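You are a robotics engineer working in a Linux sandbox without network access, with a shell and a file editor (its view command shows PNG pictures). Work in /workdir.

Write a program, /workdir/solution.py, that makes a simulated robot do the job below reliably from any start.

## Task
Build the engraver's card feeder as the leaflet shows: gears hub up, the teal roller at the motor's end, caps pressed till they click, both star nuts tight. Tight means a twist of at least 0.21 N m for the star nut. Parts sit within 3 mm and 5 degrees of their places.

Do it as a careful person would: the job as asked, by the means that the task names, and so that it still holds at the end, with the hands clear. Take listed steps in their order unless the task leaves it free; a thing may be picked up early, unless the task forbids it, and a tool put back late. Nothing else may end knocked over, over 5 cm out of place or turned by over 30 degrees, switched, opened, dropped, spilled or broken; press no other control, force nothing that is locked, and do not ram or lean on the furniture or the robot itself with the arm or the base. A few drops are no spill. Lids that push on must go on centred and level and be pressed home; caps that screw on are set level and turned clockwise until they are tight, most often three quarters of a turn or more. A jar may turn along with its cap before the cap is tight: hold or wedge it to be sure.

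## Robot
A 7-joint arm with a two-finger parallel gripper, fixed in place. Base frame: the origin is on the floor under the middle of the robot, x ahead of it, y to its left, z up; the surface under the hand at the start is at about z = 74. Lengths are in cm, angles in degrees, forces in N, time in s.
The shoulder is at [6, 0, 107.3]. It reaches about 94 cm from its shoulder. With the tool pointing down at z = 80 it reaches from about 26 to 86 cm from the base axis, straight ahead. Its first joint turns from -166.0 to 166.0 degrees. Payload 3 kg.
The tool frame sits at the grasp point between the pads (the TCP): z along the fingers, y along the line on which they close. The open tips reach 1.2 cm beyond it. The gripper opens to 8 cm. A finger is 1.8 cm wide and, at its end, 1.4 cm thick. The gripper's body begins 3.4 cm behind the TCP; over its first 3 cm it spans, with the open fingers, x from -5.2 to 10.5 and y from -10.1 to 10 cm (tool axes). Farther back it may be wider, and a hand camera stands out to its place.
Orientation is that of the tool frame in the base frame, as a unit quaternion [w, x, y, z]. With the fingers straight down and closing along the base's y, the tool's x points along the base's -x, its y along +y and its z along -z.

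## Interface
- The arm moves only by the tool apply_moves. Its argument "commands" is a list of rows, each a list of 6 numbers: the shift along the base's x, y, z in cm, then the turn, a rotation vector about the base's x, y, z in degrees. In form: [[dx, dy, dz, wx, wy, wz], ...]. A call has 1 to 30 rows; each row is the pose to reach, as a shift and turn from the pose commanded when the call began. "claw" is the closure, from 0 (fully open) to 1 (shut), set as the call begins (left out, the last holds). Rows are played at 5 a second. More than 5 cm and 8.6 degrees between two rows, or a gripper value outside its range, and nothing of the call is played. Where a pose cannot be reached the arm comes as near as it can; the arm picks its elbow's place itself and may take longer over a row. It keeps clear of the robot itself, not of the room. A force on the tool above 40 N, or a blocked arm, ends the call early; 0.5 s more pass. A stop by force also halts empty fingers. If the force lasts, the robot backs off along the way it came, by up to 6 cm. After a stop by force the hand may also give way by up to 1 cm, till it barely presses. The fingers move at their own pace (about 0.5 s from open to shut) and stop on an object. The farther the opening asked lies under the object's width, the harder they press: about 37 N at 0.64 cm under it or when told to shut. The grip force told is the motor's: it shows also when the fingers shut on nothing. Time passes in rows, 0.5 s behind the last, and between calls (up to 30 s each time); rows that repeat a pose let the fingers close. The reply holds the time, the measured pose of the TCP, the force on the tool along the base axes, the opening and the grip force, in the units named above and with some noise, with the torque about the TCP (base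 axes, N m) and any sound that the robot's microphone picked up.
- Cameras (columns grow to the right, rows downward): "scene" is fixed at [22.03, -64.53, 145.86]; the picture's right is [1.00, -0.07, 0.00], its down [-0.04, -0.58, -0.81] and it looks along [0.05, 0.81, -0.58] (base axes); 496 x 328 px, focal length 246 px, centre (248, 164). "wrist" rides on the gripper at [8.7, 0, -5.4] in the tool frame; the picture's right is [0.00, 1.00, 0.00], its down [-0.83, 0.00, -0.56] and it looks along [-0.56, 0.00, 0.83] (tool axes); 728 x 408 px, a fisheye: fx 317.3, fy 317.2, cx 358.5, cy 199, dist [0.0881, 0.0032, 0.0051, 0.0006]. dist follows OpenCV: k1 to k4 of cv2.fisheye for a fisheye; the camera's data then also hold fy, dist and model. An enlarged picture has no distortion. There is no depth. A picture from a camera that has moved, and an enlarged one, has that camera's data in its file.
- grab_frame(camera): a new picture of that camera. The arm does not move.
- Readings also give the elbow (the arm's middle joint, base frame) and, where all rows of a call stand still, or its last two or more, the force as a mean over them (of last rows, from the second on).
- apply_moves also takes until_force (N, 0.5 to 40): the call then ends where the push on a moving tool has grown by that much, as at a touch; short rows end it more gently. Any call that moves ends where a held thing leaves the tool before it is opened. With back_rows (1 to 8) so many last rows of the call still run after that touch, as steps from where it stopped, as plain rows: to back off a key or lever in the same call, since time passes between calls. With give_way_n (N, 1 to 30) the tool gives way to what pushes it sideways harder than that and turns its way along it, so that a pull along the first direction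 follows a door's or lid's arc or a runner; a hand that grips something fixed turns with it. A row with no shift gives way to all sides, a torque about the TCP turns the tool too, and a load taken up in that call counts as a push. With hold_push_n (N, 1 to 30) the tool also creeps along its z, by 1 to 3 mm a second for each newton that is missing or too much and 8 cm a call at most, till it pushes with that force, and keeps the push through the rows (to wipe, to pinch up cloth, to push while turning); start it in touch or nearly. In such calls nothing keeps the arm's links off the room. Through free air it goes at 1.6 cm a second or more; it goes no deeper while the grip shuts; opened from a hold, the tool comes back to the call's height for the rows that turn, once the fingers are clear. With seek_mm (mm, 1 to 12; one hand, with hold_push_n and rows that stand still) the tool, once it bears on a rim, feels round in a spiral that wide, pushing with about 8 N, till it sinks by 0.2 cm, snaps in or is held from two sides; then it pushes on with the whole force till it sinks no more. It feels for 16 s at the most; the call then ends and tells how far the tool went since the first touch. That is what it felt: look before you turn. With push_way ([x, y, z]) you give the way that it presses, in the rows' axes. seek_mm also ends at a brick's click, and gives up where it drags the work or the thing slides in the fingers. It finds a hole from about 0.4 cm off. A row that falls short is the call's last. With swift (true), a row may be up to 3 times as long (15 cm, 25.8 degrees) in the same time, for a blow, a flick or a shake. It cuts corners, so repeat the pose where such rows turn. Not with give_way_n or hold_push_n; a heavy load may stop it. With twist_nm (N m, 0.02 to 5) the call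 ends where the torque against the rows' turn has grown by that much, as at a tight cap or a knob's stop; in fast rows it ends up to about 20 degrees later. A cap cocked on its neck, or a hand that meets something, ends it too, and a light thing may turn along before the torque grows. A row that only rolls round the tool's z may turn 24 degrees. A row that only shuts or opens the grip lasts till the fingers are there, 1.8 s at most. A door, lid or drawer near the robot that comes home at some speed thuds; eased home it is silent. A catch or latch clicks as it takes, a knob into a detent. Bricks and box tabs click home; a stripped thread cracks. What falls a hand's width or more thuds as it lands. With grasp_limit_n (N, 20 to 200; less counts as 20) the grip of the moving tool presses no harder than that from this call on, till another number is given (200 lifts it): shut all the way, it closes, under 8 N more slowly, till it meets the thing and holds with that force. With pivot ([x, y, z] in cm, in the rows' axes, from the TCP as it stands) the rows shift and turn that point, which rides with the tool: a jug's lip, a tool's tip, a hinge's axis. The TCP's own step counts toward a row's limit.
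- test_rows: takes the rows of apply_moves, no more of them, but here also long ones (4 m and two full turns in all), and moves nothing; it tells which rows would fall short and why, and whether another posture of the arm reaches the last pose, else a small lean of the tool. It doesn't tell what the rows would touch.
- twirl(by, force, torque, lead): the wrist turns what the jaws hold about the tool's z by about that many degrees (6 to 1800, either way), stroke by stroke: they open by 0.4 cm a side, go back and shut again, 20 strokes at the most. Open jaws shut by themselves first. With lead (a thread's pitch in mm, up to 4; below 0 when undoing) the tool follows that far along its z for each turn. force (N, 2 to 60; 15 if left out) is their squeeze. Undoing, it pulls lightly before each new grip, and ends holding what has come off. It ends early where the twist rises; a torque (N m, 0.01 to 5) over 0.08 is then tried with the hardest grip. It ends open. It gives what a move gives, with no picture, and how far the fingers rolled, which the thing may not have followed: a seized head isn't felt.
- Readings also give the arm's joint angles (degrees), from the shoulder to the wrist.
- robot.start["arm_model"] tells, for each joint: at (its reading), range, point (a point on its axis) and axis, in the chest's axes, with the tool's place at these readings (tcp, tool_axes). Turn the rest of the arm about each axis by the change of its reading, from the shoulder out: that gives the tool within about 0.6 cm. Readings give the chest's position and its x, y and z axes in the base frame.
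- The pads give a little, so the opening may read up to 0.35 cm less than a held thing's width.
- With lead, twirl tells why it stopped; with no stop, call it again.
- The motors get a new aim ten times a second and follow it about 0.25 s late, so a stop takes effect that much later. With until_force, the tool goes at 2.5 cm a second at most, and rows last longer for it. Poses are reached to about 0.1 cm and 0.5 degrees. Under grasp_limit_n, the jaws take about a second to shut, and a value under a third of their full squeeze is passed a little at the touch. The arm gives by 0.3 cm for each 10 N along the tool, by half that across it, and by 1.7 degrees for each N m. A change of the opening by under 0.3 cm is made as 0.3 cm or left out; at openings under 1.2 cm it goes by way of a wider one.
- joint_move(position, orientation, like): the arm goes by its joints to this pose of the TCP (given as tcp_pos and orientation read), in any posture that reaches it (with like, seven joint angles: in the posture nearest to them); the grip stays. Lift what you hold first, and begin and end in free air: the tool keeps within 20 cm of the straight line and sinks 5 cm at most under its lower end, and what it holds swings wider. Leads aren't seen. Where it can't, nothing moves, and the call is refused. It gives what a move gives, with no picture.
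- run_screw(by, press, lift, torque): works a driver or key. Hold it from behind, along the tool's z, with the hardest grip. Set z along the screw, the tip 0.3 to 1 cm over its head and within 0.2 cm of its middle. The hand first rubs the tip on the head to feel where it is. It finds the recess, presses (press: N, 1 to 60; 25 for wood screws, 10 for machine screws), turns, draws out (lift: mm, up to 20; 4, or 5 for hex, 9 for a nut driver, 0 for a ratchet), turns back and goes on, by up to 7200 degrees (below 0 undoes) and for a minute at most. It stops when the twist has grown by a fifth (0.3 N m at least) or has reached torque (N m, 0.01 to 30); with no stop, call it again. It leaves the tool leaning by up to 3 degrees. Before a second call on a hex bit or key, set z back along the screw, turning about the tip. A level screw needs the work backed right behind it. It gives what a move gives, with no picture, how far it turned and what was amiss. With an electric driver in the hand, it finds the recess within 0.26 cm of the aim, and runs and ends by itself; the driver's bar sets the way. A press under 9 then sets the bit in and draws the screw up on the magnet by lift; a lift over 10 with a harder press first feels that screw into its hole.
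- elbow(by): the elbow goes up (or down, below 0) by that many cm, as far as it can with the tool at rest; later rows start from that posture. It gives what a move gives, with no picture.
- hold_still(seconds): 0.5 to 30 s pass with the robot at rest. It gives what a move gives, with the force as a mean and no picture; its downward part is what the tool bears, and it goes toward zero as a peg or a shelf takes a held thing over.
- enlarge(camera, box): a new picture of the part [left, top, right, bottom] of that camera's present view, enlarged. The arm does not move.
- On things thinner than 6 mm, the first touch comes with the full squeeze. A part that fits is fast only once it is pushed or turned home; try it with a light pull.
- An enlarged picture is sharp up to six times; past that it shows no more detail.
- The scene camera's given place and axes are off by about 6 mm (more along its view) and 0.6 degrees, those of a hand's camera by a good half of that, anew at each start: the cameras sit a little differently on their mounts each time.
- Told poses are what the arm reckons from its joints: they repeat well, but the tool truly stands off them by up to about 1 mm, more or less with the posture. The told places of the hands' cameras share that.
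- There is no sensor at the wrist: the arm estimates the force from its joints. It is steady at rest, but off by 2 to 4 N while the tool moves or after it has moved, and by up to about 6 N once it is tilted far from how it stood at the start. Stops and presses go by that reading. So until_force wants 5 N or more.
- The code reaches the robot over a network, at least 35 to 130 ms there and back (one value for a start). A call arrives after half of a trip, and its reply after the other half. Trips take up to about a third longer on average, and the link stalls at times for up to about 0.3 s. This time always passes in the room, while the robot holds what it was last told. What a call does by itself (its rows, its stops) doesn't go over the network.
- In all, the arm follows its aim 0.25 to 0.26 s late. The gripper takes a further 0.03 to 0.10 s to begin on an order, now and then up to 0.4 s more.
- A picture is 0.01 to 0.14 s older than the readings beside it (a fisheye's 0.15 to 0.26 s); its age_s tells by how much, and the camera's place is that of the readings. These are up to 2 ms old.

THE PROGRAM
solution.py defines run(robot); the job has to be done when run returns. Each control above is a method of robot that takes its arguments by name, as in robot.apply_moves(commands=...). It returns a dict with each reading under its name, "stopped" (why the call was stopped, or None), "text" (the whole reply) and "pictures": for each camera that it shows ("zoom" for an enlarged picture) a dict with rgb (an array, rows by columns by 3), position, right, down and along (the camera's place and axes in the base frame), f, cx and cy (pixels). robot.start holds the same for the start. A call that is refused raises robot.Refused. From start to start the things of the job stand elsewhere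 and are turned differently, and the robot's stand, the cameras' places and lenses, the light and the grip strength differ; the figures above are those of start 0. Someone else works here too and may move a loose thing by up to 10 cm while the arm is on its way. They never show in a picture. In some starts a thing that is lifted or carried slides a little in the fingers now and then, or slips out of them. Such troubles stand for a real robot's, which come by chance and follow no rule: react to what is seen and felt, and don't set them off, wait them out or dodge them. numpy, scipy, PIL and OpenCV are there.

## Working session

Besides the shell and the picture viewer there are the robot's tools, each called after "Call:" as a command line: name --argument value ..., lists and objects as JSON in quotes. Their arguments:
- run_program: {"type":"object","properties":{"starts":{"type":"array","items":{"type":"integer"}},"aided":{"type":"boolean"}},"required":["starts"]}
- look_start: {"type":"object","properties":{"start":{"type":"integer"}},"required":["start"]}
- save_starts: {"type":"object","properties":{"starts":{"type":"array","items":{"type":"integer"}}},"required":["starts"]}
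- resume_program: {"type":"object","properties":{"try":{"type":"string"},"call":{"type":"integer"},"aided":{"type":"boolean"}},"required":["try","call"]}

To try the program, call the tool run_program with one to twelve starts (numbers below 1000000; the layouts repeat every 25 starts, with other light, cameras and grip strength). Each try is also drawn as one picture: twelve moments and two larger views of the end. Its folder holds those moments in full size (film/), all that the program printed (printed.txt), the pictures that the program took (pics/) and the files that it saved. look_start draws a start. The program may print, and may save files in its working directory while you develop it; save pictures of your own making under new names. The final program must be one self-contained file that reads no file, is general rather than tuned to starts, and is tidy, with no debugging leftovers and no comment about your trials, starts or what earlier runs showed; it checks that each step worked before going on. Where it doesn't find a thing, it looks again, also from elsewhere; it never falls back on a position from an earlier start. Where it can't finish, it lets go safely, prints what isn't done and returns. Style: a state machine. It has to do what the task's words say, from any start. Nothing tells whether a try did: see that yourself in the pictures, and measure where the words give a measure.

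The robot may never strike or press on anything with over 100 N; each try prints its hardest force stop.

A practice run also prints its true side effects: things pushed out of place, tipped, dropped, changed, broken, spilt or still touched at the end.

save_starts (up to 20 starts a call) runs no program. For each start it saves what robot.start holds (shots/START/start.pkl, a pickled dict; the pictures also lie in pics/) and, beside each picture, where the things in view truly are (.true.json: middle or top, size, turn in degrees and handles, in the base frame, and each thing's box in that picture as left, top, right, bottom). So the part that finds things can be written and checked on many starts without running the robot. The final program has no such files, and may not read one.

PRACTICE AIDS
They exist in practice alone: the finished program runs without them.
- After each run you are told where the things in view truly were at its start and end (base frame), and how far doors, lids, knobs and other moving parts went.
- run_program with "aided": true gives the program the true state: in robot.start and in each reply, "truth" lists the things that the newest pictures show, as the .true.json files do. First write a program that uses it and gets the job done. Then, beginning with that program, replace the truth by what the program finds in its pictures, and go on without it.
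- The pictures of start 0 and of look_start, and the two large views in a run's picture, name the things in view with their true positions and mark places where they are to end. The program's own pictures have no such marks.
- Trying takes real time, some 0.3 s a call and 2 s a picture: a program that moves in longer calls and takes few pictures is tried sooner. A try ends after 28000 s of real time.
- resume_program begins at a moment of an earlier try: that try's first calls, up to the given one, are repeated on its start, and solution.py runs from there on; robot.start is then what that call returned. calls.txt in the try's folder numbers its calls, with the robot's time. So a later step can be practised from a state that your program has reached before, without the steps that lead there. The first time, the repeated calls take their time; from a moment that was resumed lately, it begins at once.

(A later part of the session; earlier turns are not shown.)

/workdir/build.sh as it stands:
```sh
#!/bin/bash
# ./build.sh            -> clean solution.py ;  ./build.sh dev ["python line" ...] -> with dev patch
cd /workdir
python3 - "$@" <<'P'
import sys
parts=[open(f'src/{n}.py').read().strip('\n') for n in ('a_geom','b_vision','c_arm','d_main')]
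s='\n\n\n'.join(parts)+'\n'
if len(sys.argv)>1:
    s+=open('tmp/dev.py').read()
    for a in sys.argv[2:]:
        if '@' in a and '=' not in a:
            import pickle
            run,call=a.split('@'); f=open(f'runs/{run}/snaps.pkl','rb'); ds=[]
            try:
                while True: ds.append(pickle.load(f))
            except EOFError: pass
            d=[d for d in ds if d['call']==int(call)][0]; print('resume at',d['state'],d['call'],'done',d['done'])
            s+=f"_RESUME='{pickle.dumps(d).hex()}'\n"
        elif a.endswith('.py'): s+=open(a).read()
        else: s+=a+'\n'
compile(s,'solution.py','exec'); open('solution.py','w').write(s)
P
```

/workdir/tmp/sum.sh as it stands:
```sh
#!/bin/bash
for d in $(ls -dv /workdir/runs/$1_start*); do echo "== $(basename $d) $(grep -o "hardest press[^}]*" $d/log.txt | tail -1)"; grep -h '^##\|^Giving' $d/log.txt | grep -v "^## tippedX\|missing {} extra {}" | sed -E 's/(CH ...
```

```bash
cd /workdir && cp -r src tmp/src_v6 && ./build.sh dev
```

```text
(no output)
```

Call:
run_program --starts '[126,144,147,127,128,129,131,132,134,135,136,138]'

```text
start 126: the program ran to its end; ended at 1130 s after 551 calls; force stops 0; side effects: none; picture: runs/037_start126/film.png
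truly, at the start (base frame, cm): feeder chassis middle [47.6, 40.0, 78.1], turned -155.0 degrees; feeder deck middle [33.0, 63.7, 75.7], turned -41.0 degrees; bearing bar middle [38.2, 69.5, 75.8], turned -41.0 degrees; drive gear middle [23.8, 40.7, 74.6], turned -58.0 degrees; drive roller middle [45.5, 18.3, 75.1], turned -112.0 degrees; cleaning roller middle [55.5, 21.1, 75.1], turned -62.0 degrees; drive gear middle [32.0, 47.1, 74.6], turned -17.0 degrees; drive roller middle [50.9, 23.2, 75.1], turned -42.0 degrees; pinch roller middle [64.1, 24.8, 75.1], turned 87.0 degrees; drive gear middle [24.3, 59.2, 74.6], turned -43.0 degrees; drive roller middle [71.1, 16.7, 75.1], turned -117.0 degrees; pinch roller middle [60.2, 28.1, 75.1], turned 136.0 degrees; idler gear middle [20.8, 45.3, 74.6], turned -90.0 degrees; spacer sleeve middle [63.4, 36.5, 75.2], turned -118.0 degrees; spacer sleeve middle [66.4, 40.0, 75.2], turned 27.0 degrees; shaft cap middle [65.5, 30.9, 74.7], turned 161.0 degrees
truly, at the end (base frame, cm): feeder chassis middle [47.6, 39.9, 78.1], turned -155.0 degrees; feeder deck middle [46.7, 41.7, 77.2], turned -155.0 degrees; bearing bar middle [47.3, 40.6, 80.3], turned -155.0 degrees; drive roller middle [47.3, 40.5, 78.6], turned -85.0 degrees; cleaning roller middle [51.2, 45.3, 78.6], turned -12.0 degrees; drive roller middle [52.3, 42.9, 78.6], turned 3.0 degrees; pinch roller middle [41.1, 40.5, 78.6], turned 143.0 degrees; drive roller middle [42.2, 38.1, 78.6], turned -101.0 degrees; pinch roller middle [46.2, 42.9, 78.6], turned 156.0 degrees; spacer sleeve middle [39.1, 36.7, 78.7], turned 30.0 degrees; shaft cap middle [51.2, 45.3, 80.5], turned 177.0 degrees; shaft cap middle [46.1, 42.9, 80.5], turned -171.0 degrees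; shaft cap middle [41.1, 40.5, 80.5], turned 127.0 degrees; star nut middle [55.4, 44.4, 81.5], turned -63.0 degrees; star nut middle [39.1, 36.7, 81.5], turned 66.0 degrees; deck rest middle [34.9, 65.8, 74.7], turned -41.0 degrees

start 144: the program ran to its end; ended at 1139 s after 557 calls; force stops 0; side effects: none; picture: runs/037_start144/film.png
truly, at the start (base frame, cm): feeder chassis middle [26.1, 48.6, 78.1], turned -178.0 degrees; feeder deck middle [11.0, 76.2, 75.7], turned -35.0 degrees; bearing bar middle [15.6, 82.5, 75.8], turned -35.0 degrees; drive gear middle [12.1, 59.8, 74.6], turned -30.0 degrees; drive roller middle [51.3, 45.9, 75.1], turned -32.0 degrees; cleaning roller middle [48.1, 40.4, 75.1], turned -25.0 degrees; drive gear middle [0.8, 65.2, 74.6], turned 116.0 degrees; drive roller middle [40.1, 31.0, 75.1], turned -66.0 degrees; pinch roller middle [41.7, 40.7, 75.1], turned -78.0 degrees; drive gear middle [-6.7, 69.7, 74.6], turned 36.0 degrees; drive roller middle [48.5, 25.5, 75.1], turned 2.0 degrees; pinch roller middle [38.4, 59.6, 75.1], turned 145.0 degrees; idler gear middle [7.3, 50.5, 74.6], turned -55.0 degrees; spacer sleeve middle [37.4, 68.3, 75.2], turned 6.0 degrees; idler gear middle [11.3, 66.1, 74.6], turned 30.0 degrees; spacer sleeve middle [58.5, 20.6, 75.2], turned 88.0 degrees
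truly, at the end (base frame, cm): feeder chassis middle [26.0, 48.6, 78.1], turned -178.0 degrees; feeder deck middle [25.9, 50.5, 77.2], turned -178.0 degrees; bearing bar middle [26.0, 49.2, 80.3], turned 1.0 degrees; drive gear middle [31.6, 49.4, 76.0], turned -30.0 degrees; drive roller middle [26.0, 49.2, 78.6], turned -16.0 degrees; cleaning roller middle [31.5, 52.0, 78.6], turned -9.0 degrees; drive gear middle [26.0, 49.3, 76.0], turned 102.0 degrees; drive roller middle [31.6, 49.4, 78.6], turned -15.0 degrees; pinch roller middle [20.3, 51.7, 78.6], turned -76.0 degrees; drive gear middle [20.4, 49.1, 76.0], turned 27.0 degrees; drive roller middle [20.4, 49.1, 78.6], turned 62.0 degrees; pinch roller middle [25.9, 51.8, 78.6], turned 141.0 degrees; spacer sleeve middle [35.0, 49.5, 78.7], turned 91.0 degrees; spacer sleeve middle [17.0, 49.0, 78.7], turned -179.0 degrees; shaft cap middle [31.5, 52.0, 80.5], turned 47.0 degrees; shaft cap middle [20.3, 51.7, 80.5], turned 155.0 degrees

start 147: the program ran to its end; ended at 1139 s after 582 calls; force stops 0; side effects: none; picture: runs/037_start147/film.png
truly, at the start (base frame, cm): feeder chassis middle [35.9, 53.6, 78.1], turned -76.0 degrees; feeder deck middle [26.2, 79.4, 75.7], turned -55.0 degrees; bearing bar middle [32.6, 83.9, 75.8], turned -55.0 degrees; drive gear middle [20.7, 62.7, 74.6], turned -57.0 degrees; drive roller middle [39.4, 34.6, 75.1], turned 82.0 degrees; cleaning roller middle [46.4, 41.0, 75.1], turned -1.0 degrees; drive gear middle [18.3, 69.7, 74.6], turned -45.0 degrees; drive roller middle [49.3, 30.2, 75.1], turned -50.0 degrees; pinch roller middle [53.1, 11.1, 75.1], turned 79.0 degrees; drive gear middle [12.7, 73.9, 74.6], turned -81.0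 degrees; drive roller middle [58.6, 30.3, 75.1], turned 67.0 degrees; pinch roller middle [54.1, 52.4, 75.1], turned 33.0 degrees; idler gear middle [20.7, 49.1, 74.6], turned 145.0 degrees; spacer sleeve middle [46.1, 16.5, 75.2], turned 84.0 degrees; idler gear middle [11.9, 60.1, 74.6], turned 130.0 degrees; spacer sleeve middle [41.6, 27.8, 75.2], turned -77.0 degrees
truly, at the end (base frame, cm): feeder chassis middle [35.9, 53.6, 78.1], turned -76.0 degrees; feeder deck middle [34.0, 53.0, 77.2], turned -76.0 degrees; bearing bar middle [35.1, 53.4, 80.3], turned 104.0 degrees; drive roller middle [33.8, 58.8, 78.6], turned 46.0 degrees; cleaning roller middle [31.3, 58.2, 78.6], turned 92.0 degrees; drive roller middle [35.2, 53.4, 78.6], turned -71.0 degrees; pinch roller middle [34.0, 47.4, 78.6], turned 48.0 degrees; drive roller middle [36.6, 48.0, 78.6], turned 51.0 degrees; pinch roller middle [32.7, 52.8, 78.6], turned 151.0 degrees; spacer sleeve middle [37.4, 44.7, 78.7], turned 117.0 degrees; spacer sleeve middle [33.0, 62.1, 78.7], turned -53.0 degrees; shaft cap middle [31.3, 58.2, 80.5], turned 86.0 degrees; shaft cap middle [32.7, 52.8, 80.5], turned 172.0 degrees; shaft cap middle [34.0, 47.3, 80.5], turned -109.0 degrees; star nut middle [33.0, 62.1, 81.5], turned 81.0 degrees; star nut middle [37.4, 44.7, 81.5], turned -169.0 degrees

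start 127: the program ran to its end; ended at 1129 s after 576 calls; force stops 0; side effects: none; picture: runs/037_start127/film.png
truly, at the start (base frame, cm): feeder chassis middle [50.0, 26.4, 78.1], turned 16.0 degrees; feeder deck middle [44.2, 51.5, 75.7], turned -53.0 degrees; bearing bar middle [50.5, 56.2, 75.8], turned -53.0 degrees; drive gear middle [33.8, 33.8, 74.6], turned 54.0 degrees; drive roller middle [60.1, -1.0, 75.1], turned -147.0 degrees; cleaning roller middle [64.0, 2.1, 75.1], turned -105.0 degrees; drive gear middle [40.9, 38.3, 74.6], turned -45.0 degrees; drive roller middle [76.4, 13.7, 75.1], turned -103.0 degrees; pinch roller middle [79.1, -6.3, 75.1], turned 51.0 degrees; drive gear middle [36.5, 63.4, 74.6], turned 153.0 degrees; drive roller middle [62.0, -8.3, 75.1], turned -165.0 degrees; pinch roller middle [54.6, 13.1, 75.1], turned -77.0 degrees; idler gear middle [25.4, 37.9, 74.6], turned 124.0 degrees; spacer sleeve middle [67.6, -6.2, 75.2], turned -116.0 degrees; idler gear middle [25.9, 47.6, 74.6], turned 118.0 degrees; spacer sleeve middle [69.4, -18.5, 75.2], turned 61.0 degrees
truly, at the end (base frame, cm): feeder chassis middle [49.8, 26.5, 78.1], turned 16.0 degrees; feeder deck middle [50.4, 24.6, 77.2], turned 16.0 degrees; bearing bar middle [50.0, 25.8, 80.3], turned -164.0 degrees; drive gear middle [50.0, 25.8, 76.0], turned 35.0 degrees; drive roller middle [44.7, 24.3, 78.6], turned -42.0 degrees; cleaning roller middle [45.4, 21.8, 78.6], turned -39.0 degrees; drive gear middle [44.6, 24.2, 76.0], turned 12.0 degrees; drive roller middle [50.1, 25.8, 78.6], turned -82.0 degrees; pinch roller middle [56.1, 24.9, 78.6], turned 118.0 degrees; drive roller middle [55.4, 27.4, 78.6], turned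 -129.0 degrees; pinch roller middle [50.7, 23.4, 78.6], turned -21.0 degrees; spacer sleeve middle [58.7, 28.3, 78.7], turned 82.0 degrees; shaft cap middle [45.3, 21.8, 80.5], turned 113.0 degrees; shaft cap middle [50.7, 23.3, 80.5], turned 142.0 degrees; shaft cap middle [56.1, 24.9, 80.5], turned -141.0 degrees; star nut middle [41.4, 23.3, 81.5], turned -68.0 degrees

start 128: the program ran to its end; ended at 1110 s after 529 calls; force stops 0; side effects: none; picture: runs/037_start128/film.png
truly, at the start (base frame, cm): feeder chassis middle [48.4, 39.1, 78.1], turned 168.0 degrees; feeder deck middle [33.2, 65.2, 75.7], turned -41.0 degrees; bearing bar middle [38.3, 71.1, 75.8], turned -41.0 degrees; drive gear middle [32.9, 50.7, 74.6], turned -29.0 degrees; drive roller middle [42.9, 15.6, 75.1], turned 150.0 degrees; cleaning roller middle [69.1, 23.0, 75.1], turned -74.0 degrees; drive gear middle [26.1, 47.1, 74.6], turned -43.0 degrees; drive roller middle [62.6, 13.0, 75.1], turned -137.0 degrees; pinch roller middle [56.9, 7.5, 75.1], turned -128.0 degrees; drive gear middle [15.0, 63.3, 74.6], turned 8.0 degrees; drive roller middle [64.7, 5.5, 75.1], turned -39.0 degrees; pinch roller middle [57.6, 24.5, 75.1], turned -49.0 degrees; idler gear middle [28.3, 55.4, 74.6], turned 61.0 degrees; spacer sleeve middle [30.8, 35.5, 75.2], turned 53.0 degrees; idler gear middle [20.1, 45.1, 74.6], turned 178.0 degrees; spacer sleeve middle [71.2, 8.0, 75.2], turned 176.0 degrees
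truly, at the end (base frame, cm): feeder chassis middle [48.4, 39.1, 78.1], turned 168.0 degrees; feeder deck middle [48.8, 41.0, 77.2], turned 168.0 degrees; bearing bar middle [48.6, 39.7, 80.3], turned -12.0 degrees; drive roller middle [54.0, 38.5, 78.6], turned -153.0 degrees; cleaning roller middle [54.6, 41.0, 78.6], turned -52.0 degrees; drive gear middle [48.5, 39.8, 76.0], turned -51.0 degrees; drive roller middle [48.5, 39.7, 78.6], turned -105.0 degrees; pinch roller middle [43.6, 43.4, 78.6], turned -95.0 degrees; drive gear middle [43.1, 40.9, 76.0], turned 6.0 degrees; drive roller middle [43.1, 40.9, 78.6], turned 38.0 degrees; pinch roller middle [49.0, 42.3, 78.6], turned -26.0 degrees; idler gear middle [45.7, 40.4, 76.0], turned 71.0 degrees; spacer sleeve middle [39.8, 41.6, 78.7], turned -105.0 degrees; shaft cap middle [54.5, 41.1, 80.5], turned 35.0 degrees; shaft cap middle [43.6, 43.5, 80.5], turned -168.0 degrees; shaft cap middle [49.1, 42.3, 80.5], turned -97.0 degrees

start 129: the program ran to its end; ended at 1244 s after 606 calls; force stops 0; side effects: none; picture: runs/037_start129/film.png
truly, at the start (base frame, cm): feeder chassis middle [45.2, 42.8, 78.1], turned 31.0 degrees; feeder deck middle [37.3, 66.3, 75.7], turned -55.0 degrees; bearing bar middle [43.7, 70.8, 75.8], turned -55.0 degrees; drive gear middle [35.1, 49.6, 74.6], turned -64.0 degrees; drive roller middle [46.3, 27.2, 75.1], turned 27.0 degrees; cleaning roller middle [62.3, 31.6, 75.1], turned -119.0 degrees; drive gear middle [24.1, 57.8, 74.6], turned 115.0 degrees; drive roller middle [47.9, 12.5, 75.1], turned 179.0 degrees; pinch roller middle [65.4, 9.1, 75.1], turned -65.0 degrees; drive gear middle [27.6, 80.7, 74.6], turned 95.0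 degrees; drive roller middle [58.2, 8.3, 75.1], turned -158.0 degrees; pinch roller middle [52.6, 28.7, 75.1], turned -68.0 degrees; idler gear middle [30.9, 56.1, 74.6], turned -1.0 degrees; spacer sleeve middle [54.8, 32.6, 75.2], turned 76.0 degrees; idler gear middle [21.3, 69.6, 74.6], turned -33.0 degrees; spacer sleeve middle [72.6, 26.2, 75.2], turned -127.0 degrees
truly, at the end (base frame, cm): feeder chassis middle [45.2, 42.7, 78.1], turned 31.0 degrees; feeder deck middle [46.3, 41.1, 77.2], turned 31.0 degrees; bearing bar middle [45.6, 42.2, 80.3], turned 31.0 degrees; drive roller middle [40.8, 39.3, 78.6], turned 117.0 degrees; cleaning roller middle [42.1, 37.1, 78.6], turned -74.0 degrees; drive roller middle [45.6, 42.2, 78.6], turned -154.0 degrees; pinch roller middle [51.7, 42.8, 78.6], turned 1.0 degrees; drive roller middle [50.4, 45.0, 78.6], turned -126.0 degrees; pinch roller middle [46.9, 39.9, 78.6], turned -17.0 degrees; shaft cap middle [51.7, 42.8, 80.5], turned -57.0 degrees; shaft cap middle [42.1, 37.0, 80.5], turned -141.0 degrees; shaft cap middle [46.9, 39.9, 80.5], turned 142.0 degrees; star nut middle [37.9, 37.5, 81.5], turned -51.0 degrees; star nut middle [53.3, 46.7, 81.5], turned -176.0 degrees; leaflet middle [71.2, 58.4, 87.3], turned -52.0 degrees; deck rest middle [39.6, 67.9, 74.7], turned -55.0 degrees

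start 131: the program ran to its end; ended at 1086 s after 558 calls; force stops 1, the hardest at 40 N; side effects: none; picture: runs/037_start131/film.png
truly, at the start (base frame, cm): feeder chassis middle [36.4, 33.9, 78.1], turned 179.0 degrees; feeder deck middle [25.8, 63.7, 75.7], turned -41.0 degrees; bearing bar middle [30.9, 69.6, 75.8], turned -41.0 degrees; drive roller middle [58.6, 18.5, 75.1], turned 74.0 degrees; cleaning roller middle [64.0, 28.0, 75.1], turned 19.0 degrees; drive roller middle [58.1, 29.1, 75.1], turned -34.0 degrees; pinch roller middle [66.6, 35.5, 75.1], turned 40.0 degrees; drive roller middle [49.8, 21.3, 75.1], turned -86.0 degrees; pinch roller middle [53.8, 24.7, 75.1], turned -38.0 degrees; spacer sleeve middle [56.1, 42.5, 75.2], turned -161.0 degrees; spacer sleeve middle [73.3, 14.0, 75.2], turned -5.0 degrees; shaft cap middle [52.9, 45.7, 74.7], turned 20.0 degrees; shaft cap middle [58.8, 36.7, 74.7], turned 91.0 degrees; shaft cap middle [65.0, 21.7, 74.7], turned 24.0 degrees; star nut middle [71.3, 24.2, 74.8], turned -140.0 degrees; star nut middle [81.0, 20.4, 74.8], turned -27.0 degrees
truly, at the end (base frame, cm): feeder chassis middle [36.2, 33.8, 78.1], turned -180.0 degrees; feeder deck middle [36.3, 35.8, 77.2], turned -180.0 degrees; bearing bar middle [36.2, 34.6, 80.3], turned 0.0 degrees; drive gear middle [41.8, 34.6, 76.0], turned -91.0 degrees; drive roller middle [30.7, 34.6, 78.6], turned 145.0 degrees; cleaning roller middle [41.8, 37.2, 78.6], turned 45.0 degrees; drive gear middle [36.2, 34.6, 76.0], turned -87.0 degrees; drive roller middle [36.2, 34.6, 78.6], turned -14.0 degrees; pinch roller middle [30.6, 37.2, 78.6], turned 60.0 degrees; drive gear middle [30.7, 34.6, 76.0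], turned -57.0 degrees; drive roller middle [41.8, 34.6, 78.6], turned -15.0 degrees; pinch roller middle [36.2, 37.2, 78.6], turned -16.0 degrees; spacer sleeve middle [27.3, 34.5, 78.7], turned 86.0 degrees; shaft cap middle [41.8, 37.1, 80.5], turned 45.0 degrees; shaft cap middle [36.2, 37.1, 80.5], turned 112.0 degrees; shaft cap middle [30.6, 37.1, 80.5], turned 59.0 degrees

start 132: the program ran to its end; ended at 1102 s after 545 calls; force stops 0; side effects: none; picture: runs/037_start132/film.png
truly, at the start (base frame, cm): feeder chassis middle [53.8, 26.2, 78.1], turned 50.0 degrees; feeder deck middle [41.3, 51.2, 75.7], turned -59.0 degrees; bearing bar middle [47.9, 55.3, 75.8], turned -59.0 degrees; drive gear middle [47.9, 38.8, 74.6], turned 164.0 degrees; drive roller middle [43.3, 13.8, 75.1], turned -145.0 degrees; cleaning roller middle [60.7, 4.8, 75.1], turned -67.0 degrees; drive gear middle [31.0, 31.1, 74.6], turned -134.0 degrees; drive roller middle [43.3, 5.0, 75.1], turned -91.0 degrees; pinch roller middle [63.3, -3.5, 75.1], turned -26.0 degrees; drive gear middle [21.3, 57.6, 74.6], turned -5.0 degrees; drive roller middle [55.4, -0.4, 75.1], turned 77.0 degrees; pinch roller middle [59.1, 11.8, 75.1], turned -180.0 degrees; idler gear middle [37.6, 33.5, 74.6], turned 160.0 degrees; spacer sleeve middle [49.2, 6.8, 75.2], turned -31.0 degrees; idler gear middle [19.1, 43.9, 74.6], turned -122.0 degrees; spacer sleeve middle [36.4, 17.7, 75.2], turned 42.0 degrees
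truly, at the end (base frame, cm): feeder chassis middle [53.7, 26.2, 78.1], turned 50.0 degrees; feeder deck middle [55.3, 25.0, 77.2], turned 50.0 degrees; bearing bar middle [54.2, 25.8, 80.3], turned -130.0 degrees; drive gear middle [50.7, 21.5, 76.0], turned 73.0 degrees; drive roller middle [50.7, 21.5, 78.6], turned 154.0 degrees; cleaning roller middle [52.6, 19.9, 78.6], turned 33.0 degrees; drive gear middle [54.3, 25.8, 76.0], turned -115.0 degrees; drive roller middle [54.3, 25.8, 78.6], turned -45.0 degrees; pinch roller middle [59.8, 28.4, 78.6], turned 72.0 degrees; drive gear middle [57.9, 30.1, 76.0], turned -26.0 degrees; drive roller middle [57.9, 30.1, 78.6], turned 137.0 degrees; pinch roller middle [56.2, 24.1, 78.6], turned -111.0 degrees; spacer sleeve middle [60.1, 32.7, 78.7], turned 1.0 degrees; shaft cap middle [52.6, 19.8, 80.5], turned 163.0 degrees; shaft cap middle [59.9, 28.4, 80.5], turned -84.0 degrees; shaft cap middle [56.3, 24.1, 80.5], turned -66.0 degrees

start 134: the program ran to its end; ended at 1111 s after 529 calls; force stops 0; side effects: none; picture: runs/037_start134/film.png
truly, at the start (base frame, cm): feeder chassis middle [62.1, 4.4, 78.1], turned -178.0 degrees; feeder deck middle [56.3, 42.8, 75.7], turned -87.0 degrees; bearing bar middle [64.0, 43.3, 75.8], turned -87.0 degrees; drive gear middle [56.3, 15.4, 74.6], turned 91.0 degrees; drive roller middle [39.8, 4.0, 75.1], turned -162.0 degrees; cleaning roller middle [66.2, -5.6, 75.1], turned -177.0 degrees; drive gear middle [44.9, 20.8, 74.6], turned 160.0 degrees; drive roller middle [48.0, -6.4, 75.1], turned -35.0 degrees; pinch roller middle [42.4, -10.6, 75.1], turned 153.0 degrees; drive gear middle [46.9, 37.4, 74.6], turned -132.0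 degrees; drive roller middle [49.8, -13.1, 75.1], turned -20.0 degrees; pinch roller middle [44.8, -0.2, 75.1], turned -91.0 degrees; idler gear middle [38.7, 24.4, 74.6], turned 13.0 degrees; spacer sleeve middle [52.2, -23.6, 75.2], turned 157.0 degrees; idler gear middle [36.9, 31.4, 74.6], turned 123.0 degrees; spacer sleeve middle [43.6, 11.6, 75.2], turned -141.0 degrees
truly, at the end (base frame, cm): feeder chassis middle [62.1, 4.4, 78.1], turned -178.0 degrees; feeder deck middle [62.0, 6.3, 77.2], turned -178.0 degrees; bearing bar middle [62.1, 5.1, 80.3], turned -178.0 degrees; drive roller middle [56.5, 4.9, 78.6], turned -161.0 degrees; cleaning roller middle [67.6, 7.8, 78.6], turned -162.0 degrees; drive roller middle [67.7, 5.2, 78.6], turned -19.0 degrees; pinch roller middle [56.4, 7.4, 78.6], turned -141.0 degrees; drive roller middle [62.1, 5.0, 78.6], turned 11.0 degrees; pinch roller middle [62.0, 7.6, 78.6], turned -45.0 degrees; spacer sleeve middle [53.1, 4.8, 78.7], turned -179.0 degrees; shaft cap middle [62.0, 7.7, 80.5], turned 101.0 degrees; shaft cap middle [67.6, 7.8, 80.5], turned -36.0 degrees; shaft cap middle [56.4, 7.5, 80.5], turned 81.0 degrees; star nut middle [53.1, 4.8, 81.5], turned 82.0 degrees; star nut middle [71.1, 5.4, 81.5], turned -111.0 degrees; leaflet middle [84.8, 14.0, 87.3], turned -81.0 degrees

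start 135: the program ran to its end; ended at 1136 s after 557 calls; force stops 0; side effects: none; picture: runs/037_start135/film.png
truly, at the start (base frame, cm): feeder chassis middle [43.3, 41.8, 78.1], turned 92.0 degrees; feeder deck middle [30.2, 65.2, 75.7], turned -42.0 degrees; bearing bar middle [35.4, 71.1, 75.8], turned -42.0 degrees; drive gear middle [30.7, 52.2, 74.6], turned 0.0 degrees; drive roller middle [61.8, 27.0, 75.1], turned -83.0 degrees; cleaning roller middle [65.0, 41.3, 75.1], turned -25.0 degrees; drive gear middle [22.9, 55.1, 74.6], turned -2.0 degrees; drive roller middle [67.3, 21.9, 75.1], turned 129.0 degrees; pinch roller middle [81.8, 37.1, 75.1], turned -41.0 degrees; drive gear middle [16.3, 71.2, 74.6], turned 172.0 degrees; drive roller middle [57.2, 17.7, 75.1], turned -60.0 degrees; pinch roller middle [63.3, 34.7, 75.1], turned 71.0 degrees; idler gear middle [26.3, 43.4, 74.6], turned -128.0 degrees; spacer sleeve middle [49.5, 63.0, 75.2], turned -137.0 degrees; idler gear middle [16.9, 57.5, 74.6], turned 165.0 degrees; spacer sleeve middle [76.8, 27.1, 75.2], turned -74.0 degrees
truly, at the end (base frame, cm): feeder chassis middle [43.2, 41.8, 78.1], turned 92.0 degrees; feeder deck middle [45.1, 41.9, 77.2], turned 92.0 degrees; bearing bar middle [43.9, 41.8, 80.3], turned -88.0 degrees; drive gear middle [44.1, 36.3, 76.0], turned -59.0 degrees; drive roller middle [44.1, 36.3, 78.6], turned -101.0 degrees; cleaning roller middle [46.7, 36.4, 78.6], turned -88.0 degrees; drive gear middle [43.9, 41.9, 76.0], turned -70.0 degrees; drive roller middle [43.7, 47.4, 78.6], turned 112.0 degrees; pinch roller middle [46.3, 47.5, 78.6], turned 132.0 degrees; drive gear middle [43.7, 47.4, 76.0], turned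 94.0 degrees; drive roller middle [43.9, 41.8, 78.6], turned -79.0 degrees; pinch roller middle [46.5, 41.9, 78.6], turned 3.0 degrees; spacer sleeve middle [44.2, 32.8, 78.7], turned -119.0 degrees; spacer sleeve middle [43.6, 50.8, 78.7], turned -42.0 degrees; shaft cap middle [46.5, 41.9, 80.5], turned -98.0 degrees; shaft cap middle [46.7, 36.3, 80.5], turned -144.0 degrees

start 136: the program ran to its end; ended at 1100 s after 543 calls; force stops 1, the hardest at 40 N; side effects: none; picture: runs/037_start136/film.png
truly, at the start (base frame, cm): feeder chassis middle [43.6, 30.3, 78.1], turned -133.0 degrees; feeder deck middle [40.0, 57.0, 75.7], turned -64.0 degrees; bearing bar middle [47.0, 60.4, 75.8], turned -64.0 degrees; drive gear middle [35.7, 46.0, 74.6], turned -77.0 degrees; drive roller middle [46.5, 14.3, 75.1], turned 73.0 degrees; cleaning roller middle [55.0, 17.9, 75.1], turned -53.0 degrees; drive gear middle [29.8, 53.8, 74.6], turned -36.0 degrees; drive roller middle [50.2, 7.8, 75.1], turned -91.0 degrees; pinch roller middle [56.6, -4.9, 75.1], turned -17.0 degrees; drive gear middle [21.7, 63.0, 74.6], turned -19.0 degrees; drive roller middle [55.7, 1.9, 75.1], turned -36.0 degrees; pinch roller middle [56.5, 11.4, 75.1], turned -107.0 degrees; idler gear middle [24.8, 37.5, 74.6], turned 37.0 degrees; spacer sleeve middle [52.4, 21.8, 75.2], turned 122.0 degrees; idler gear middle [26.9, 42.9, 74.6], turned -103.0 degrees; spacer sleeve middle [65.2, 26.2, 75.2], turned -98.0 degrees
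truly, at the end (base frame, cm): feeder chassis middle [43.4, 30.3, 78.1], turned -133.0 degrees; feeder deck middle [42.1, 31.7, 77.2], turned -133.0 degrees; bearing bar middle [42.9, 30.8, 80.3], turned -133.0 degrees; drive roller middle [46.8, 34.9, 78.6], turned 111.0 degrees; cleaning roller middle [44.9, 36.7, 78.6], turned 19.0 degrees; drive roller middle [43.0, 30.8, 78.6], turned -43.0 degrees; pinch roller middle [37.3, 28.5, 78.6], turned 80.0 degrees; drive roller middle [39.2, 26.7, 78.6], turned 21.0 degrees; pinch roller middle [41.1, 32.6, 78.6], turned -25.0 degrees; spacer sleeve middle [36.8, 24.3, 78.7], turned -86.0 degrees; shaft cap middle [44.9, 36.7, 80.5], turned 114.0 degrees; shaft cap middle [41.0, 32.6, 80.5], turned 143.0 degrees; shaft cap middle [37.2, 28.5, 80.5], turned -127.0 degrees; star nut middle [49.1, 37.4, 81.5], turned -119.0 degrees; star nut middle [36.8, 24.2, 81.5], turned -7.0 degrees; deck rest middle [42.5, 58.2, 74.7], turned -64.0 degrees

start 138: the program ran to its end; ended at 1176 s after 576 calls; force stops 0; side effects: none; picture: runs/037_start138/film.png
truly, at the start (base frame, cm): feeder chassis middle [46.3, 32.0, 78.1], turned -147.0 degrees; feeder deck middle [35.8, 54.1, 75.7], turned -43.0 degrees; bearing bar middle [41.2, 59.8, 75.8], turned -43.0 degrees; drive gear middle [29.6, 45.7, 74.6], turned -102.0 degrees; drive roller middle [45.0, 10.8, 75.1], turned -34.0 degrees; cleaning roller middle [55.8, 11.0, 75.1], turned 168.0 degrees; drive gear middle [22.0, 48.6, 74.6], turned -100.0 degrees; drive roller middle [50.5, 17.0, 75.1], turned -29.0 degrees; pinch roller middle [63.1, 21.5, 75.1], turned -62.0 degrees; drive gear middle [20.3, 62.2, 74.6], turned -103.0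 degrees; drive roller middle [54.7, 0.3, 75.1], turned -19.0 degrees; pinch roller middle [58.1, 15.3, 75.1], turned 76.0 degrees; idler gear middle [22.7, 37.9, 74.6], turned -79.0 degrees; spacer sleeve middle [75.1, 17.2, 75.2], turned -19.0 degrees; idler gear middle [12.1, 48.4, 74.6], turned -67.0 degrees; spacer sleeve middle [61.5, 4.7, 75.2], turned 131.0 degrees
truly, at the end (base frame, cm): feeder chassis middle [46.3, 31.9, 78.1], turned -146.0 degrees; feeder deck middle [45.3, 33.6, 77.2], turned -146.0 degrees; bearing bar middle [46.0, 32.5, 80.3], turned -147.0 degrees; drive roller middle [46.0, 32.5, 78.6], turned -10.0 degrees; cleaning roller middle [49.2, 37.8, 78.6], turned -118.0 degrees; drive roller middle [50.6, 35.6, 78.6], turned -10.0 degrees; pinch roller middle [44.6, 34.7, 78.6], turned -3.0 degrees; drive roller middle [41.3, 29.4, 78.6], turned 25.0 degrees; pinch roller middle [39.9, 31.6, 78.6], turned 135.0 degrees; spacer sleeve middle [38.4, 27.5, 78.7], turned -9.0 degrees; shaft cap middle [49.2, 37.8, 80.5], turned 32.0 degrees; shaft cap middle [39.8, 31.6, 80.5], turned -74.0 degrees; shaft cap middle [44.5, 34.7, 80.5], turned 11.0 degrees; star nut middle [53.4, 37.5, 81.5], turned -65.0 degrees; star nut middle [38.4, 27.5, 81.5], turned -180.0 degrees; deck rest middle [37.7, 56.2, 74.7], turned -43.0 degrees
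```

```bash
cd /workdir; tmp/sum.sh 037; for s in 131 136; do grep -n -i "force" runs/037_start$s/log.txt | grep -v "until_force\|'force': 20" | head; done
```

```text
== 037_start126 
9 drive roller c237: CHO LOC GRA LOC SEARCH@213 fit
20 star nut c550: take SET_DOWN@497 take ALI THR SCR CHE TIG CHE TIG CHE
END done 20 calls 551 real 4189 grip 20.6 CHO
== 037_start127 
17 cap c429: take SET_DOWN@390 fit PRE CHE
19 star nut c515: take SET_DOWN@458 take ALI THR SCR CHE TIG CHE TIG CHE
20 star nut c575: take SET_DOWN@522 take ALI THR SCR CHE TIG CHE TIG CHE
END done 20 calls 576 real 4123 grip 23.2 CHO
== 037_start128 
END done 20 calls 529 real 4091 grip 24.8 CHO
== 037_start129 
4 idler gear c131: CHO LOC GRA LOC LOC GRA CAR ALI THR REL CHE
17 cap c452: CHO SEARCH@391 CHO SEARCH@395 fit PRE CHE
18 bearing bar c510: take SEARCH@462 CHO LOC GRA LOC GRA LOC GRA CAR ALI THR REL CHE
END done 20 calls 606 real 4454 grip 42.7 CHO
== 037_start131 
5 idler gear c151: CHO LOC GRA LOC LOC GRA CAR ALI THR REL CHE
19 star nut c503: take SEARCH@453 take ALI THR SCR CHE TIG CHE TIG CHE
END done 20 calls 558 real 4204 grip 22.0 CHO
== 037_start132 
2 drive gear c96: CHO LOC GRA LOC SEARCH@72 fit
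END done 20 calls 545 real 4183 grip 34.0 CHO
== 037_start134 
19 star nut c481: take ALI CAR ALI THR SCR CHE TIG CHE TIG CHE
END done 20 calls 529 real 4147 grip 42.9 CHO
== 037_start135 
4 idler gear c136: CHO LOC GRA LOC LOC GRA CAR ALI THR REL CHE
20 star nut c556: take SET_DOWN@501 take ALI THR SCR CHE TIG CHE TIG CHE
END done 20 calls 557 real 4145 grip 26.8 CHO
== 037_start136 
3 drive gear c118: CHO LOC GRA LOC SEARCH@93 fit
END done 20 calls 543 real 4215 grip 37.7 CHO
== 037_start138 
7 drive roller c190: fit PRE CHE
17 cap c445: CHO SEARCH@386 CHO SEARCH@390 fit PRE CHE
20 star nut c575: take SET_DOWN@521 take ALI THR SCR CHE TIG CHE TIG CHE
END done 20 calls 576 real 4238 grip 43.8 CHO
== 037_start144 
1 drive gear c74: CHO LOC GRA LOC LOC GRA CAR ALI THR REL CHE
18 bearing bar c463: take SET_DOWN@431 fit
END done 20 calls 557 real 4218 grip 32.6 CHO
== 037_start147 
16 cap c398: CHO LOC GRA LOC LOC GRA CAR ALI THR REL CHE PRE CHE
18 bearing bar c487: CHO LOC GRA LOC GRA LOC GRA CAR SET_DOWN@456 fit
END done 20 calls 582 real 4182 grip 23.7 CHO
```

```bash
cd /workdir; for s in 131 136; do grep -n "above\|over 40\|too hard\|limit" runs/037_start$s/log.txt | cut -c1-250 | head -5; done; echo; grep -oh "q7 -\?[0-9]* [a-zA-Z].\{0,50\}" runs/037_start*/log.txt | sed -E 's/q7 -?[0-9]+ //; s/[0-9.]+/N/g' | cut -c1-45 | sort | uniq -c | sort -rn | head -20
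```

```text
572:  c475 t822 twirl 0 {'by': 565.08, 'force': 20, 'torque': 0.2, 'lead': 1.25} -> [46.84, 33.63, 83.47] F[1.5, -3.7, 2.7] w0.0 g16.1 q3 -21 q7 54 the force on the tool passed its limit at 40 N (the readings are from  {'fingers rolled': 243.0, 'stro
638:  c535 t1087 apply 8 {'until_force': 8} -> [36.88, 24.28, 83.53] F[0.2, 1.9, -0.4] w1.6 g0.0 q3 -6 q7 -35 stopped in row 3: the force on the tool passed its limit at 40 N (the  

    121 stopped in row N: the force on the tool chang
     23 the twist at the wrist rose to the torque ask
      2 stopped in row N: the held thing left the too
      1 the force on the tool passed its limit at N N
      1 stopped in row N: the force on the tool passe
```

View /workdir/runs/037_start129/film.png

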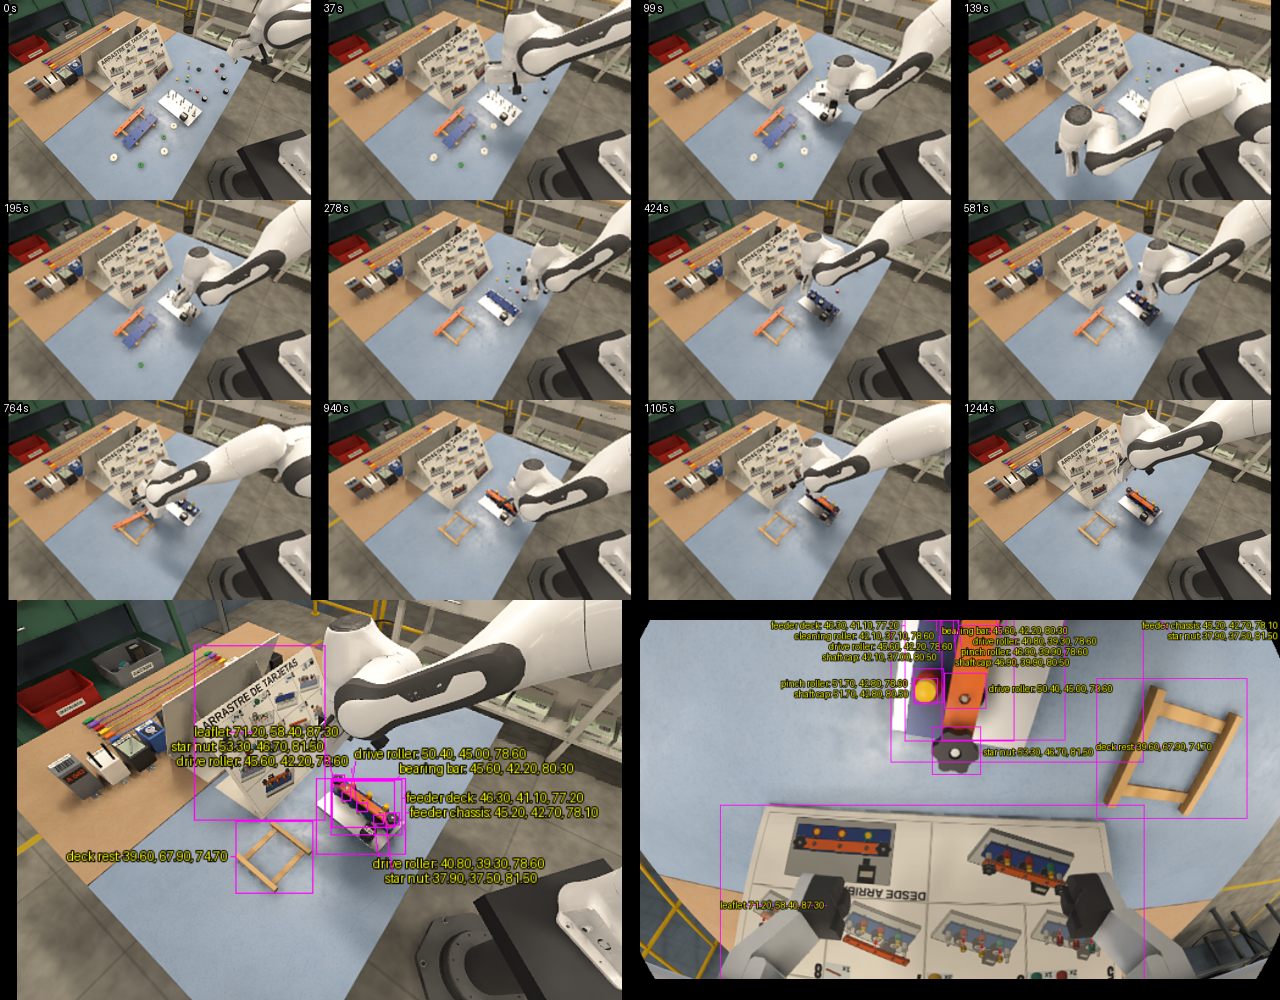

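```bash
cd /workdir && sed -n 535,600p runs/037_start131/log.txt | cut -c1-330; echo ======; sed -n 622,650p runs/037_start136/log.txt | cut -c1-260
```

```text
LOCATE  c445
  c446 t632 apply 19 {'claw': 0.0} -> [71.23, 24.29, 83.66] F[-0.2, -2.0, 1.8] w8.0 g0.0 q3 -5 q7 -23  
   v97 small star nu 0.93
GRASP  c448
  c449 t635 apply 2 {'claw': np.float64(0.45)} -> [71.31, 24.24, 78.74] F[1.3, -3.7, 0.9] w4.4 g0.1 q3 -6 q7 -24  
  c450 t636 apply 4 {'until_force': 12} -> [71.31, 24.23, 75.72] F[0.4, -3.1, 2.8] w4.4 g0.0 q3 -6 q7 -24  
  c451 t638 apply 1 {'claw': 1.0} -> [71.29, 24.26, 75.7] F[0.6, -3.1, 3.0] w2.82 g20.8 q3 -6 q7 -24  
  c452 t638 apply 2 {} -> [71.26, 24.28, 78.66] F[0.1, -3.0, 1.5] w2.82 g20.2 q3 -6 q7 -24  
CARRY  c452
  c453 t640 apply 15 {} -> [60.8, 30.25, 78.67] F[1.9, -2.2, 3.0] w0.0 g14.0 q3 -2 q7 -29 stopped in row 6: the held thing left the tool; the commanded pose is  
SEARCH  c453
  c454 t642 apply 3 {} -> [60.76, 30.24, 84.93] F[0.3, -1.8, 0.3] w0.0 g14.8 q3 -2 q7 -28  
  c455 t643 apply 4 {'claw': 0.0} -> [55.25, 27.18, 98.24] F[0.4, -2.5, 1.3] w8.0 g0.1 q3 -6 q7 -1  
   v98 small star nu 0.99
CHOOSE star nut at the motor's end c457
LOCATE  c457
  c458 t650 apply 4 {'claw': 0.0} -> [63.75, 28.71, 83.79] F[-0.4, -1.0, 1.2] w8.0 g0.1 q3 -3 q7 -17  
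   v99 small star nu 0.93
GRASP  c460
  c461 t654 apply 2 {'claw': np.float64(0.45)} -> [63.8, 28.84, 78.74] F[-0.9, -3.0, 2.3] w4.4 g0.0 q3 -4 q7 -18  
  c462 t655 apply 4 {'until_force': 12} -> [63.8, 28.78, 75.67] F[-1.1, -3.6, 3.2] w4.4 g0.3 q3 -4 q7 -18  
  c463 t656 apply 1 {'claw': 1.0} -> [63.79, 28.78, 75.66] F[-1.3, -3.4, 2.6] w2.82 g21.4 q3 -3 q7 -18  
  c464 t657 apply 2 {} -> [63.75, 28.76, 78.73] F[-0.1, -1.0, 1.5] w2.82 g20.7 q3 -4 q7 -18  
CARRY  c464
  c465 t660 apply 11 {} -> [45.36, 34.6, 85.54] F[2.4, -0.7, 1.1] w2.82 g20.9 q3 7 q7 -35  
ALIGN  c465
   v100 fit chassis 0.60 [36.42 33.92 74.09] yaw 179.0 lean 0.1 moved [-0.068  0.111  0.087][ 0.01  0.14 -0.01]
   v100 flat chassis 0.98 [36.46 33.88 73.94] yaw 179.2 lean 0.1
   v101 held star nut 0.82 [45.40 34.57 83.81] yaw 78.4 lean 0.1 local [ 0.035 -0.024  1.741] exp [3.20e-02 1.00e-03 1.72e+00]
THREAD  c468
  c469 t663 apply 1 {} -> [45.47, 34.47, 85.53] F[1.6, -1.3, 1.5] w2.82 g20.7 q3 7 q7 -36  
  c470 t664 apply 1 {'until_force': 12} -> [45.49, 34.49, 84.16] F[0.6, -1.2, 3.1] w2.82 g21.0 q3 7 q7 -36  
  c471 t666 apply 6 {'until_force': 8} -> [45.44, 34.49, 83.27] F[0.2, -2.0, 1.9] w2.82 g21.1 q3 7 q7 -36  
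  c472 t668 apply 6 {'until_force': 8} -> [45.45, 34.45, 83.12] F[0.1, -2.8, 2.9] w2.82 g21.6 q3 7 q7 -36 stopped in row 5: the force on the tool changed by as much as was aske 
SCREW  c472
  c473 t728 twirl 0 {'by': 1080.0, 'force': 20, 'torque': 0.2, 'lead': 1.25} -> [45.49, 34.33, 83.08] F[0.5, -2.5, 2.1] w4.43 g0.0 q3 -40 q7 119  {'fingers rolled': 1080.0, 'strokes': 7}
  c474 t787 twirl 0 {'by': 1080.0, 'force': 20, 'torque': 0.2, 'lead': 1.25} -> [45.53, 34.24, 83.2] F[1.6, -3.5, 1.9] w4.4 g0.0 q3 -41 q7 119  {'fingers rolled': 900.0, 'strokes': 6}
  c475 t822 twirl 0 {'by': 565.08, 'force': 20, 'torque': 0.2, 'lead': 1.25} -> [46.84, 33.63, 83.47] F[1.5, -3.7, 2.7] w0.0 g16.1 q3 -21 q7 54 the force on the tool passed its limit at 40 N (the readings are from  {'fingers rolled': 243.0, 'strokes': 5}
  c476 t822 apply 1 {} -> [46.79, 33.62, 84.94] F[1.4, -3.2, 2.1] w0.0 g16.6 q3 -22 q7 55  
  c477 t823 apply 1 {} -> [46.82, 33.63, 84.95] F[1.4, -3.0, 1.9] w0.0 g16.5 q3 -22 q7 55  
CHECK  c477
  c478 t824 apply 1 {'claw': 0.0} -> [46.82, 33.63, 84.95] F[1.5, -3.1, 1.9] w8.0 g0.1 q3 -22 q7 55  
   v102 pin star nut 0.87 [45.41 34.55 80.67] yaw -167.8 lean 0.5 moved [ 0.071 -0.107  0.05 ][ 0.5   0.15 12.96]
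TIGHTEN  c480
  c481 t828 apply 8 {} -> [46.8, 33.69, 108.07] F[1.5, -4.4, 1.1] w8.0 g0.0 q3 -24 q7 68  
  c482 t829 joint 0 {'position': [46.8, 33.69, 108.07], 'orientation': [-0.001, 0.237, 0.971, 0.01], 'like': [39.54768983330713, -4.4, 0.0, 122.0, 0.0, 62.400000000000006, 66.98617407869372]} -> [46.81, 33.68, 108.02] F[0.2, -4.9, 1.9] w8.0 g0.1 q3 -7 q7 67  
  c483 t830 apply 1 {'claw': 0.8} -> [46.81, 33.68, 108.03] F[0.2, -4.9, 1.8] w1.58 g0.1 q3 -7 q7 67  
  c484 t833 apply 11 {} -> [45.39, 34.58, 84.99] F[1.4, -2.4, 3.4] w1.58 g0.1 q3 -1 q7 -12  
  c485 t834 apply 3 {'until_force': 8} -> [45.45, 34.53, 83.62] F[0.6, -3.3, 1.4] w1.58 g0.0 q3 -1 q7 -11  
  c486 t836 apply 8 {'until_force': 8} -> [45.42, 34.55, 83.44] F[1.0, -2.1, 2.8] w1.58 g0.0 q3 -1 q7 -11 stopped in row 6: the force on the tool changed by as much as was aske 
  c487 t838 apply 8 {'hold_push_n': 30} -> [45.43, 34.55, 83.43] F[-6.3, -9.3, 30.0] w1.58 g0.1 q3 -1 q7 -12  
  c488 t843 apply 21 {'hold_push_n': 30} -> [45.8, 34.67, 83.42] F[4.3, -5.8, 29.1] w1.64 g2.0 q3 -8 q7 25  
  c489 t844 apply 4 {} -> [45.37, 34.53, 84.66] F[0.8, -3.1, 0.4] w1.58 g0.1 q3 -8 q7 25  
  c490 t845 apply 1 {} -> [45.4, 34.54, 85.01] F[1.2, -3.0, 0.8] w1.58 g0.1 q3 -8 q7 25  
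CHECK  c490
  c491 t846 apply 1 {'claw': 0.0} -> [45.39, 34.54, 85.0] F[1.2, -3.0, 0.9] w8.0 g0.0 q3 -8 q7 25  
   v103 pin star nut 0.85 [45.40 34.55 80.65] yaw 179.8 lean 0.3 moved [ 0.081 -0.109  0.03 ][0.3  0.17 0.54]
TIGHTEN  c493
  c494 t849 apply 1 {'claw': 0.8} -> [45.39, 34.54, 85.0] F[1.2, -3.0, 0.9] w1.61 g0.0 q3 -8 q7 25  
  c495 t850 apply 6 {} -> [45.42, 34.62, 84.85] F[-0.5, -4.1, 1.7] w1.61 g0.0 q3 -1 q7 -12  
  c496 t852 apply 3 {'until_force': 8} -> [45.4, 34.57, 83.61] F[0.6, -4.6, 2.7] w1.61 g0.0 q3 -1 q7 -12  
  c497 t853 apply 8 {'until_force': 8} -> [45.35, 34.57, 83.42] F[-0.7, -6.6, 5.6] w1.61 g0.1 q3 -1 q7 -12 stopped in row 5: the force on the tool changed by as much as was aske 
  c498 t855 apply 8 {'hold_push_n': 30} -> [45.36, 34.57, 83.41] F[-7.4, -12.3, 30.0] w1.61 g0.1 q3 -1 q7 -11  
  c499 t860 apply 20 {'hold_push_n': 30} -> [45.85, 34.62, 83.43] F[3.6, -8.7, 31.0] w1.74 g2.6 q3 -8 q7 24  
  c500 t861 apply 4 {} -> [45.36, 34.59, 84.54] F[3.5, -4.0, 0.8] w1.61 g0.0 q3 -8 q7 25  
CHECK  c500
======
  c520 t1065 joint 0 {'position': [36.82, 24.23, 108.07], 'orientation': [0.008, 0.831, -0.556, 0.001], 'like': [38.17364348052105, -29.9, 0.0, 144.3, 0.0, 65.6, -74.26608905778409]} -> [36.82, 24.18, 108.0] F[-0.9, 2.1, 1.0] w7.97 g0.1 q3 -2 q7 -73  
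  c521 t1066 apply 1 {'claw': 0.8} -> [36.83, 24.18, 108.01] F[-1.0, 2.9, 0.5] w1.64 g0.0 q3 -2 q7 -73  
  c522 t1068 apply 6 {} -> [36.87, 24.33, 84.97] F[-0.1, 1.4, -0.6] w1.64 g0.0 q3 -2 q7 -74  
  c523 t1069 apply 3 {'until_force': 8} -> [36.86, 24.31, 83.75] F[-0.3, 2.2, -1.1] w1.64 g0.1 q3 -2 q7 -75  
  c524 t1070 apply 8 {'until_force': 8} -> [36.9, 24.3, 83.52] F[-0.3, 2.2, -1.0] w1.64 g0.1 q3 -2 q7 -75 stopped in row 4: the force on the tool changed by as much as was aske 
  c525 t1073 apply 8 {'hold_push_n': 30} -> [36.92, 24.31, 83.51] F[-7.6, -3.7, 29.3] w1.67 g1.9 q3 -2 q7 -75  
  c526 t1077 apply 21 {'hold_push_n': 30} -> [37.1, 24.11, 83.5] F[-1.0, -10.4, 28.9] w1.6 g0.1 q3 -6 q7 -36  
  c527 t1079 apply 4 {} -> [36.9, 24.26, 84.87] F[-0.1, 2.1, -1.7] w1.64 g0.0 q3 -6 q7 -35  
  c528 t1080 apply 1 {} -> [36.9, 24.25, 84.98] F[-0.7, 1.8, -2.1] w1.64 g0.1 q3 -6 q7 -35  
CHECK  c528
  c529 t1081 apply 1 {'claw': 0.0} -> [36.89, 24.24, 84.97] F[-0.8, 1.9, -2.1] w7.97 g0.0 q3 -6 q7 -35  
   v108 pin star nut 0.86 [36.90 24.28 80.69] yaw -124.5 lean 0.4 moved [ 0.045 -0.078 -0.012][0.05 0.3  8.44]
TIGHTEN  c531
  c532 t1083 apply 1 {'claw': 0.8} -> [36.9, 24.24, 84.97] F[-0.7, 1.8, -2.1] w1.6 g0.0 q3 -6 q7 -35  
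  c533 t1084 apply 1 {} -> [36.88, 24.24, 84.87] F[-0.5, 1.8, -1.3] w1.6 g0.1 q3 -6 q7 -35  
  c534 t1085 apply 2 {'until_force': 8} -> [36.91, 24.29, 83.71] F[0.7, 2.2, 0.6] w1.6 g0.1 q3 -6 q7 -35  
  c535 t1087 apply 8 {'until_force': 8} -> [36.88, 24.28, 83.53] F[0.2, 1.9, -0.4] w1.6 g0.0 q3 -6 q7 -35 stopped in row 3: the force on the tool passed its limit at 40 N (the  
  c536 t1089 apply 8 {'hold_push_n': 30} -> [36.9, 24.29, 83.5] F[-7.4, -4.7, 30.1] w1.6 g0.4 q3 -6 q7 -36  
  c537 t1093 apply 20 {'hold_push_n': 30} -> [37.05, 24.36, 83.5] F[-4.5, -2.7, 30.3] w1.58 g0.1 q3 -10 q7 3  
  c538 t1095 apply 4 {} -> [36.86, 24.24, 84.87] F[1.2, 0.6, -0.3] w1.6 g0.1 q3 -10 q7 5  
  c539 t1096 apply 1 {} -> [36.87, 24.25, 84.99] F[0.8, 0.0, -0.6] w1.6 g0.0 q3 -10 q7 5  
CHECK  c539
  c540 t1097 apply 1 {'claw': 0.0} -> [36.87, 24.25, 84.98] F[0.9, 0.0, -0.6] w7.97 g0.0 q3 -10 q7 5  
   v109 pin star nut 0.89 [36.90 24.26 80.70] yaw -127.7 lean 0.3 moved [ 0.062 -0.069 -0.006][-0.02  0.28  5.22]
CHOOSE  c542
  c543 t1100 apply 4 {} -> [36.82, 24.22, 94.01] F[-1.1, 1.3, -0.5] w7.97 g0.0 q3 -9 q7 8  
The card feeder is built.
## END done 20 calls 543 real 4215 grip 37.7 CHO
```

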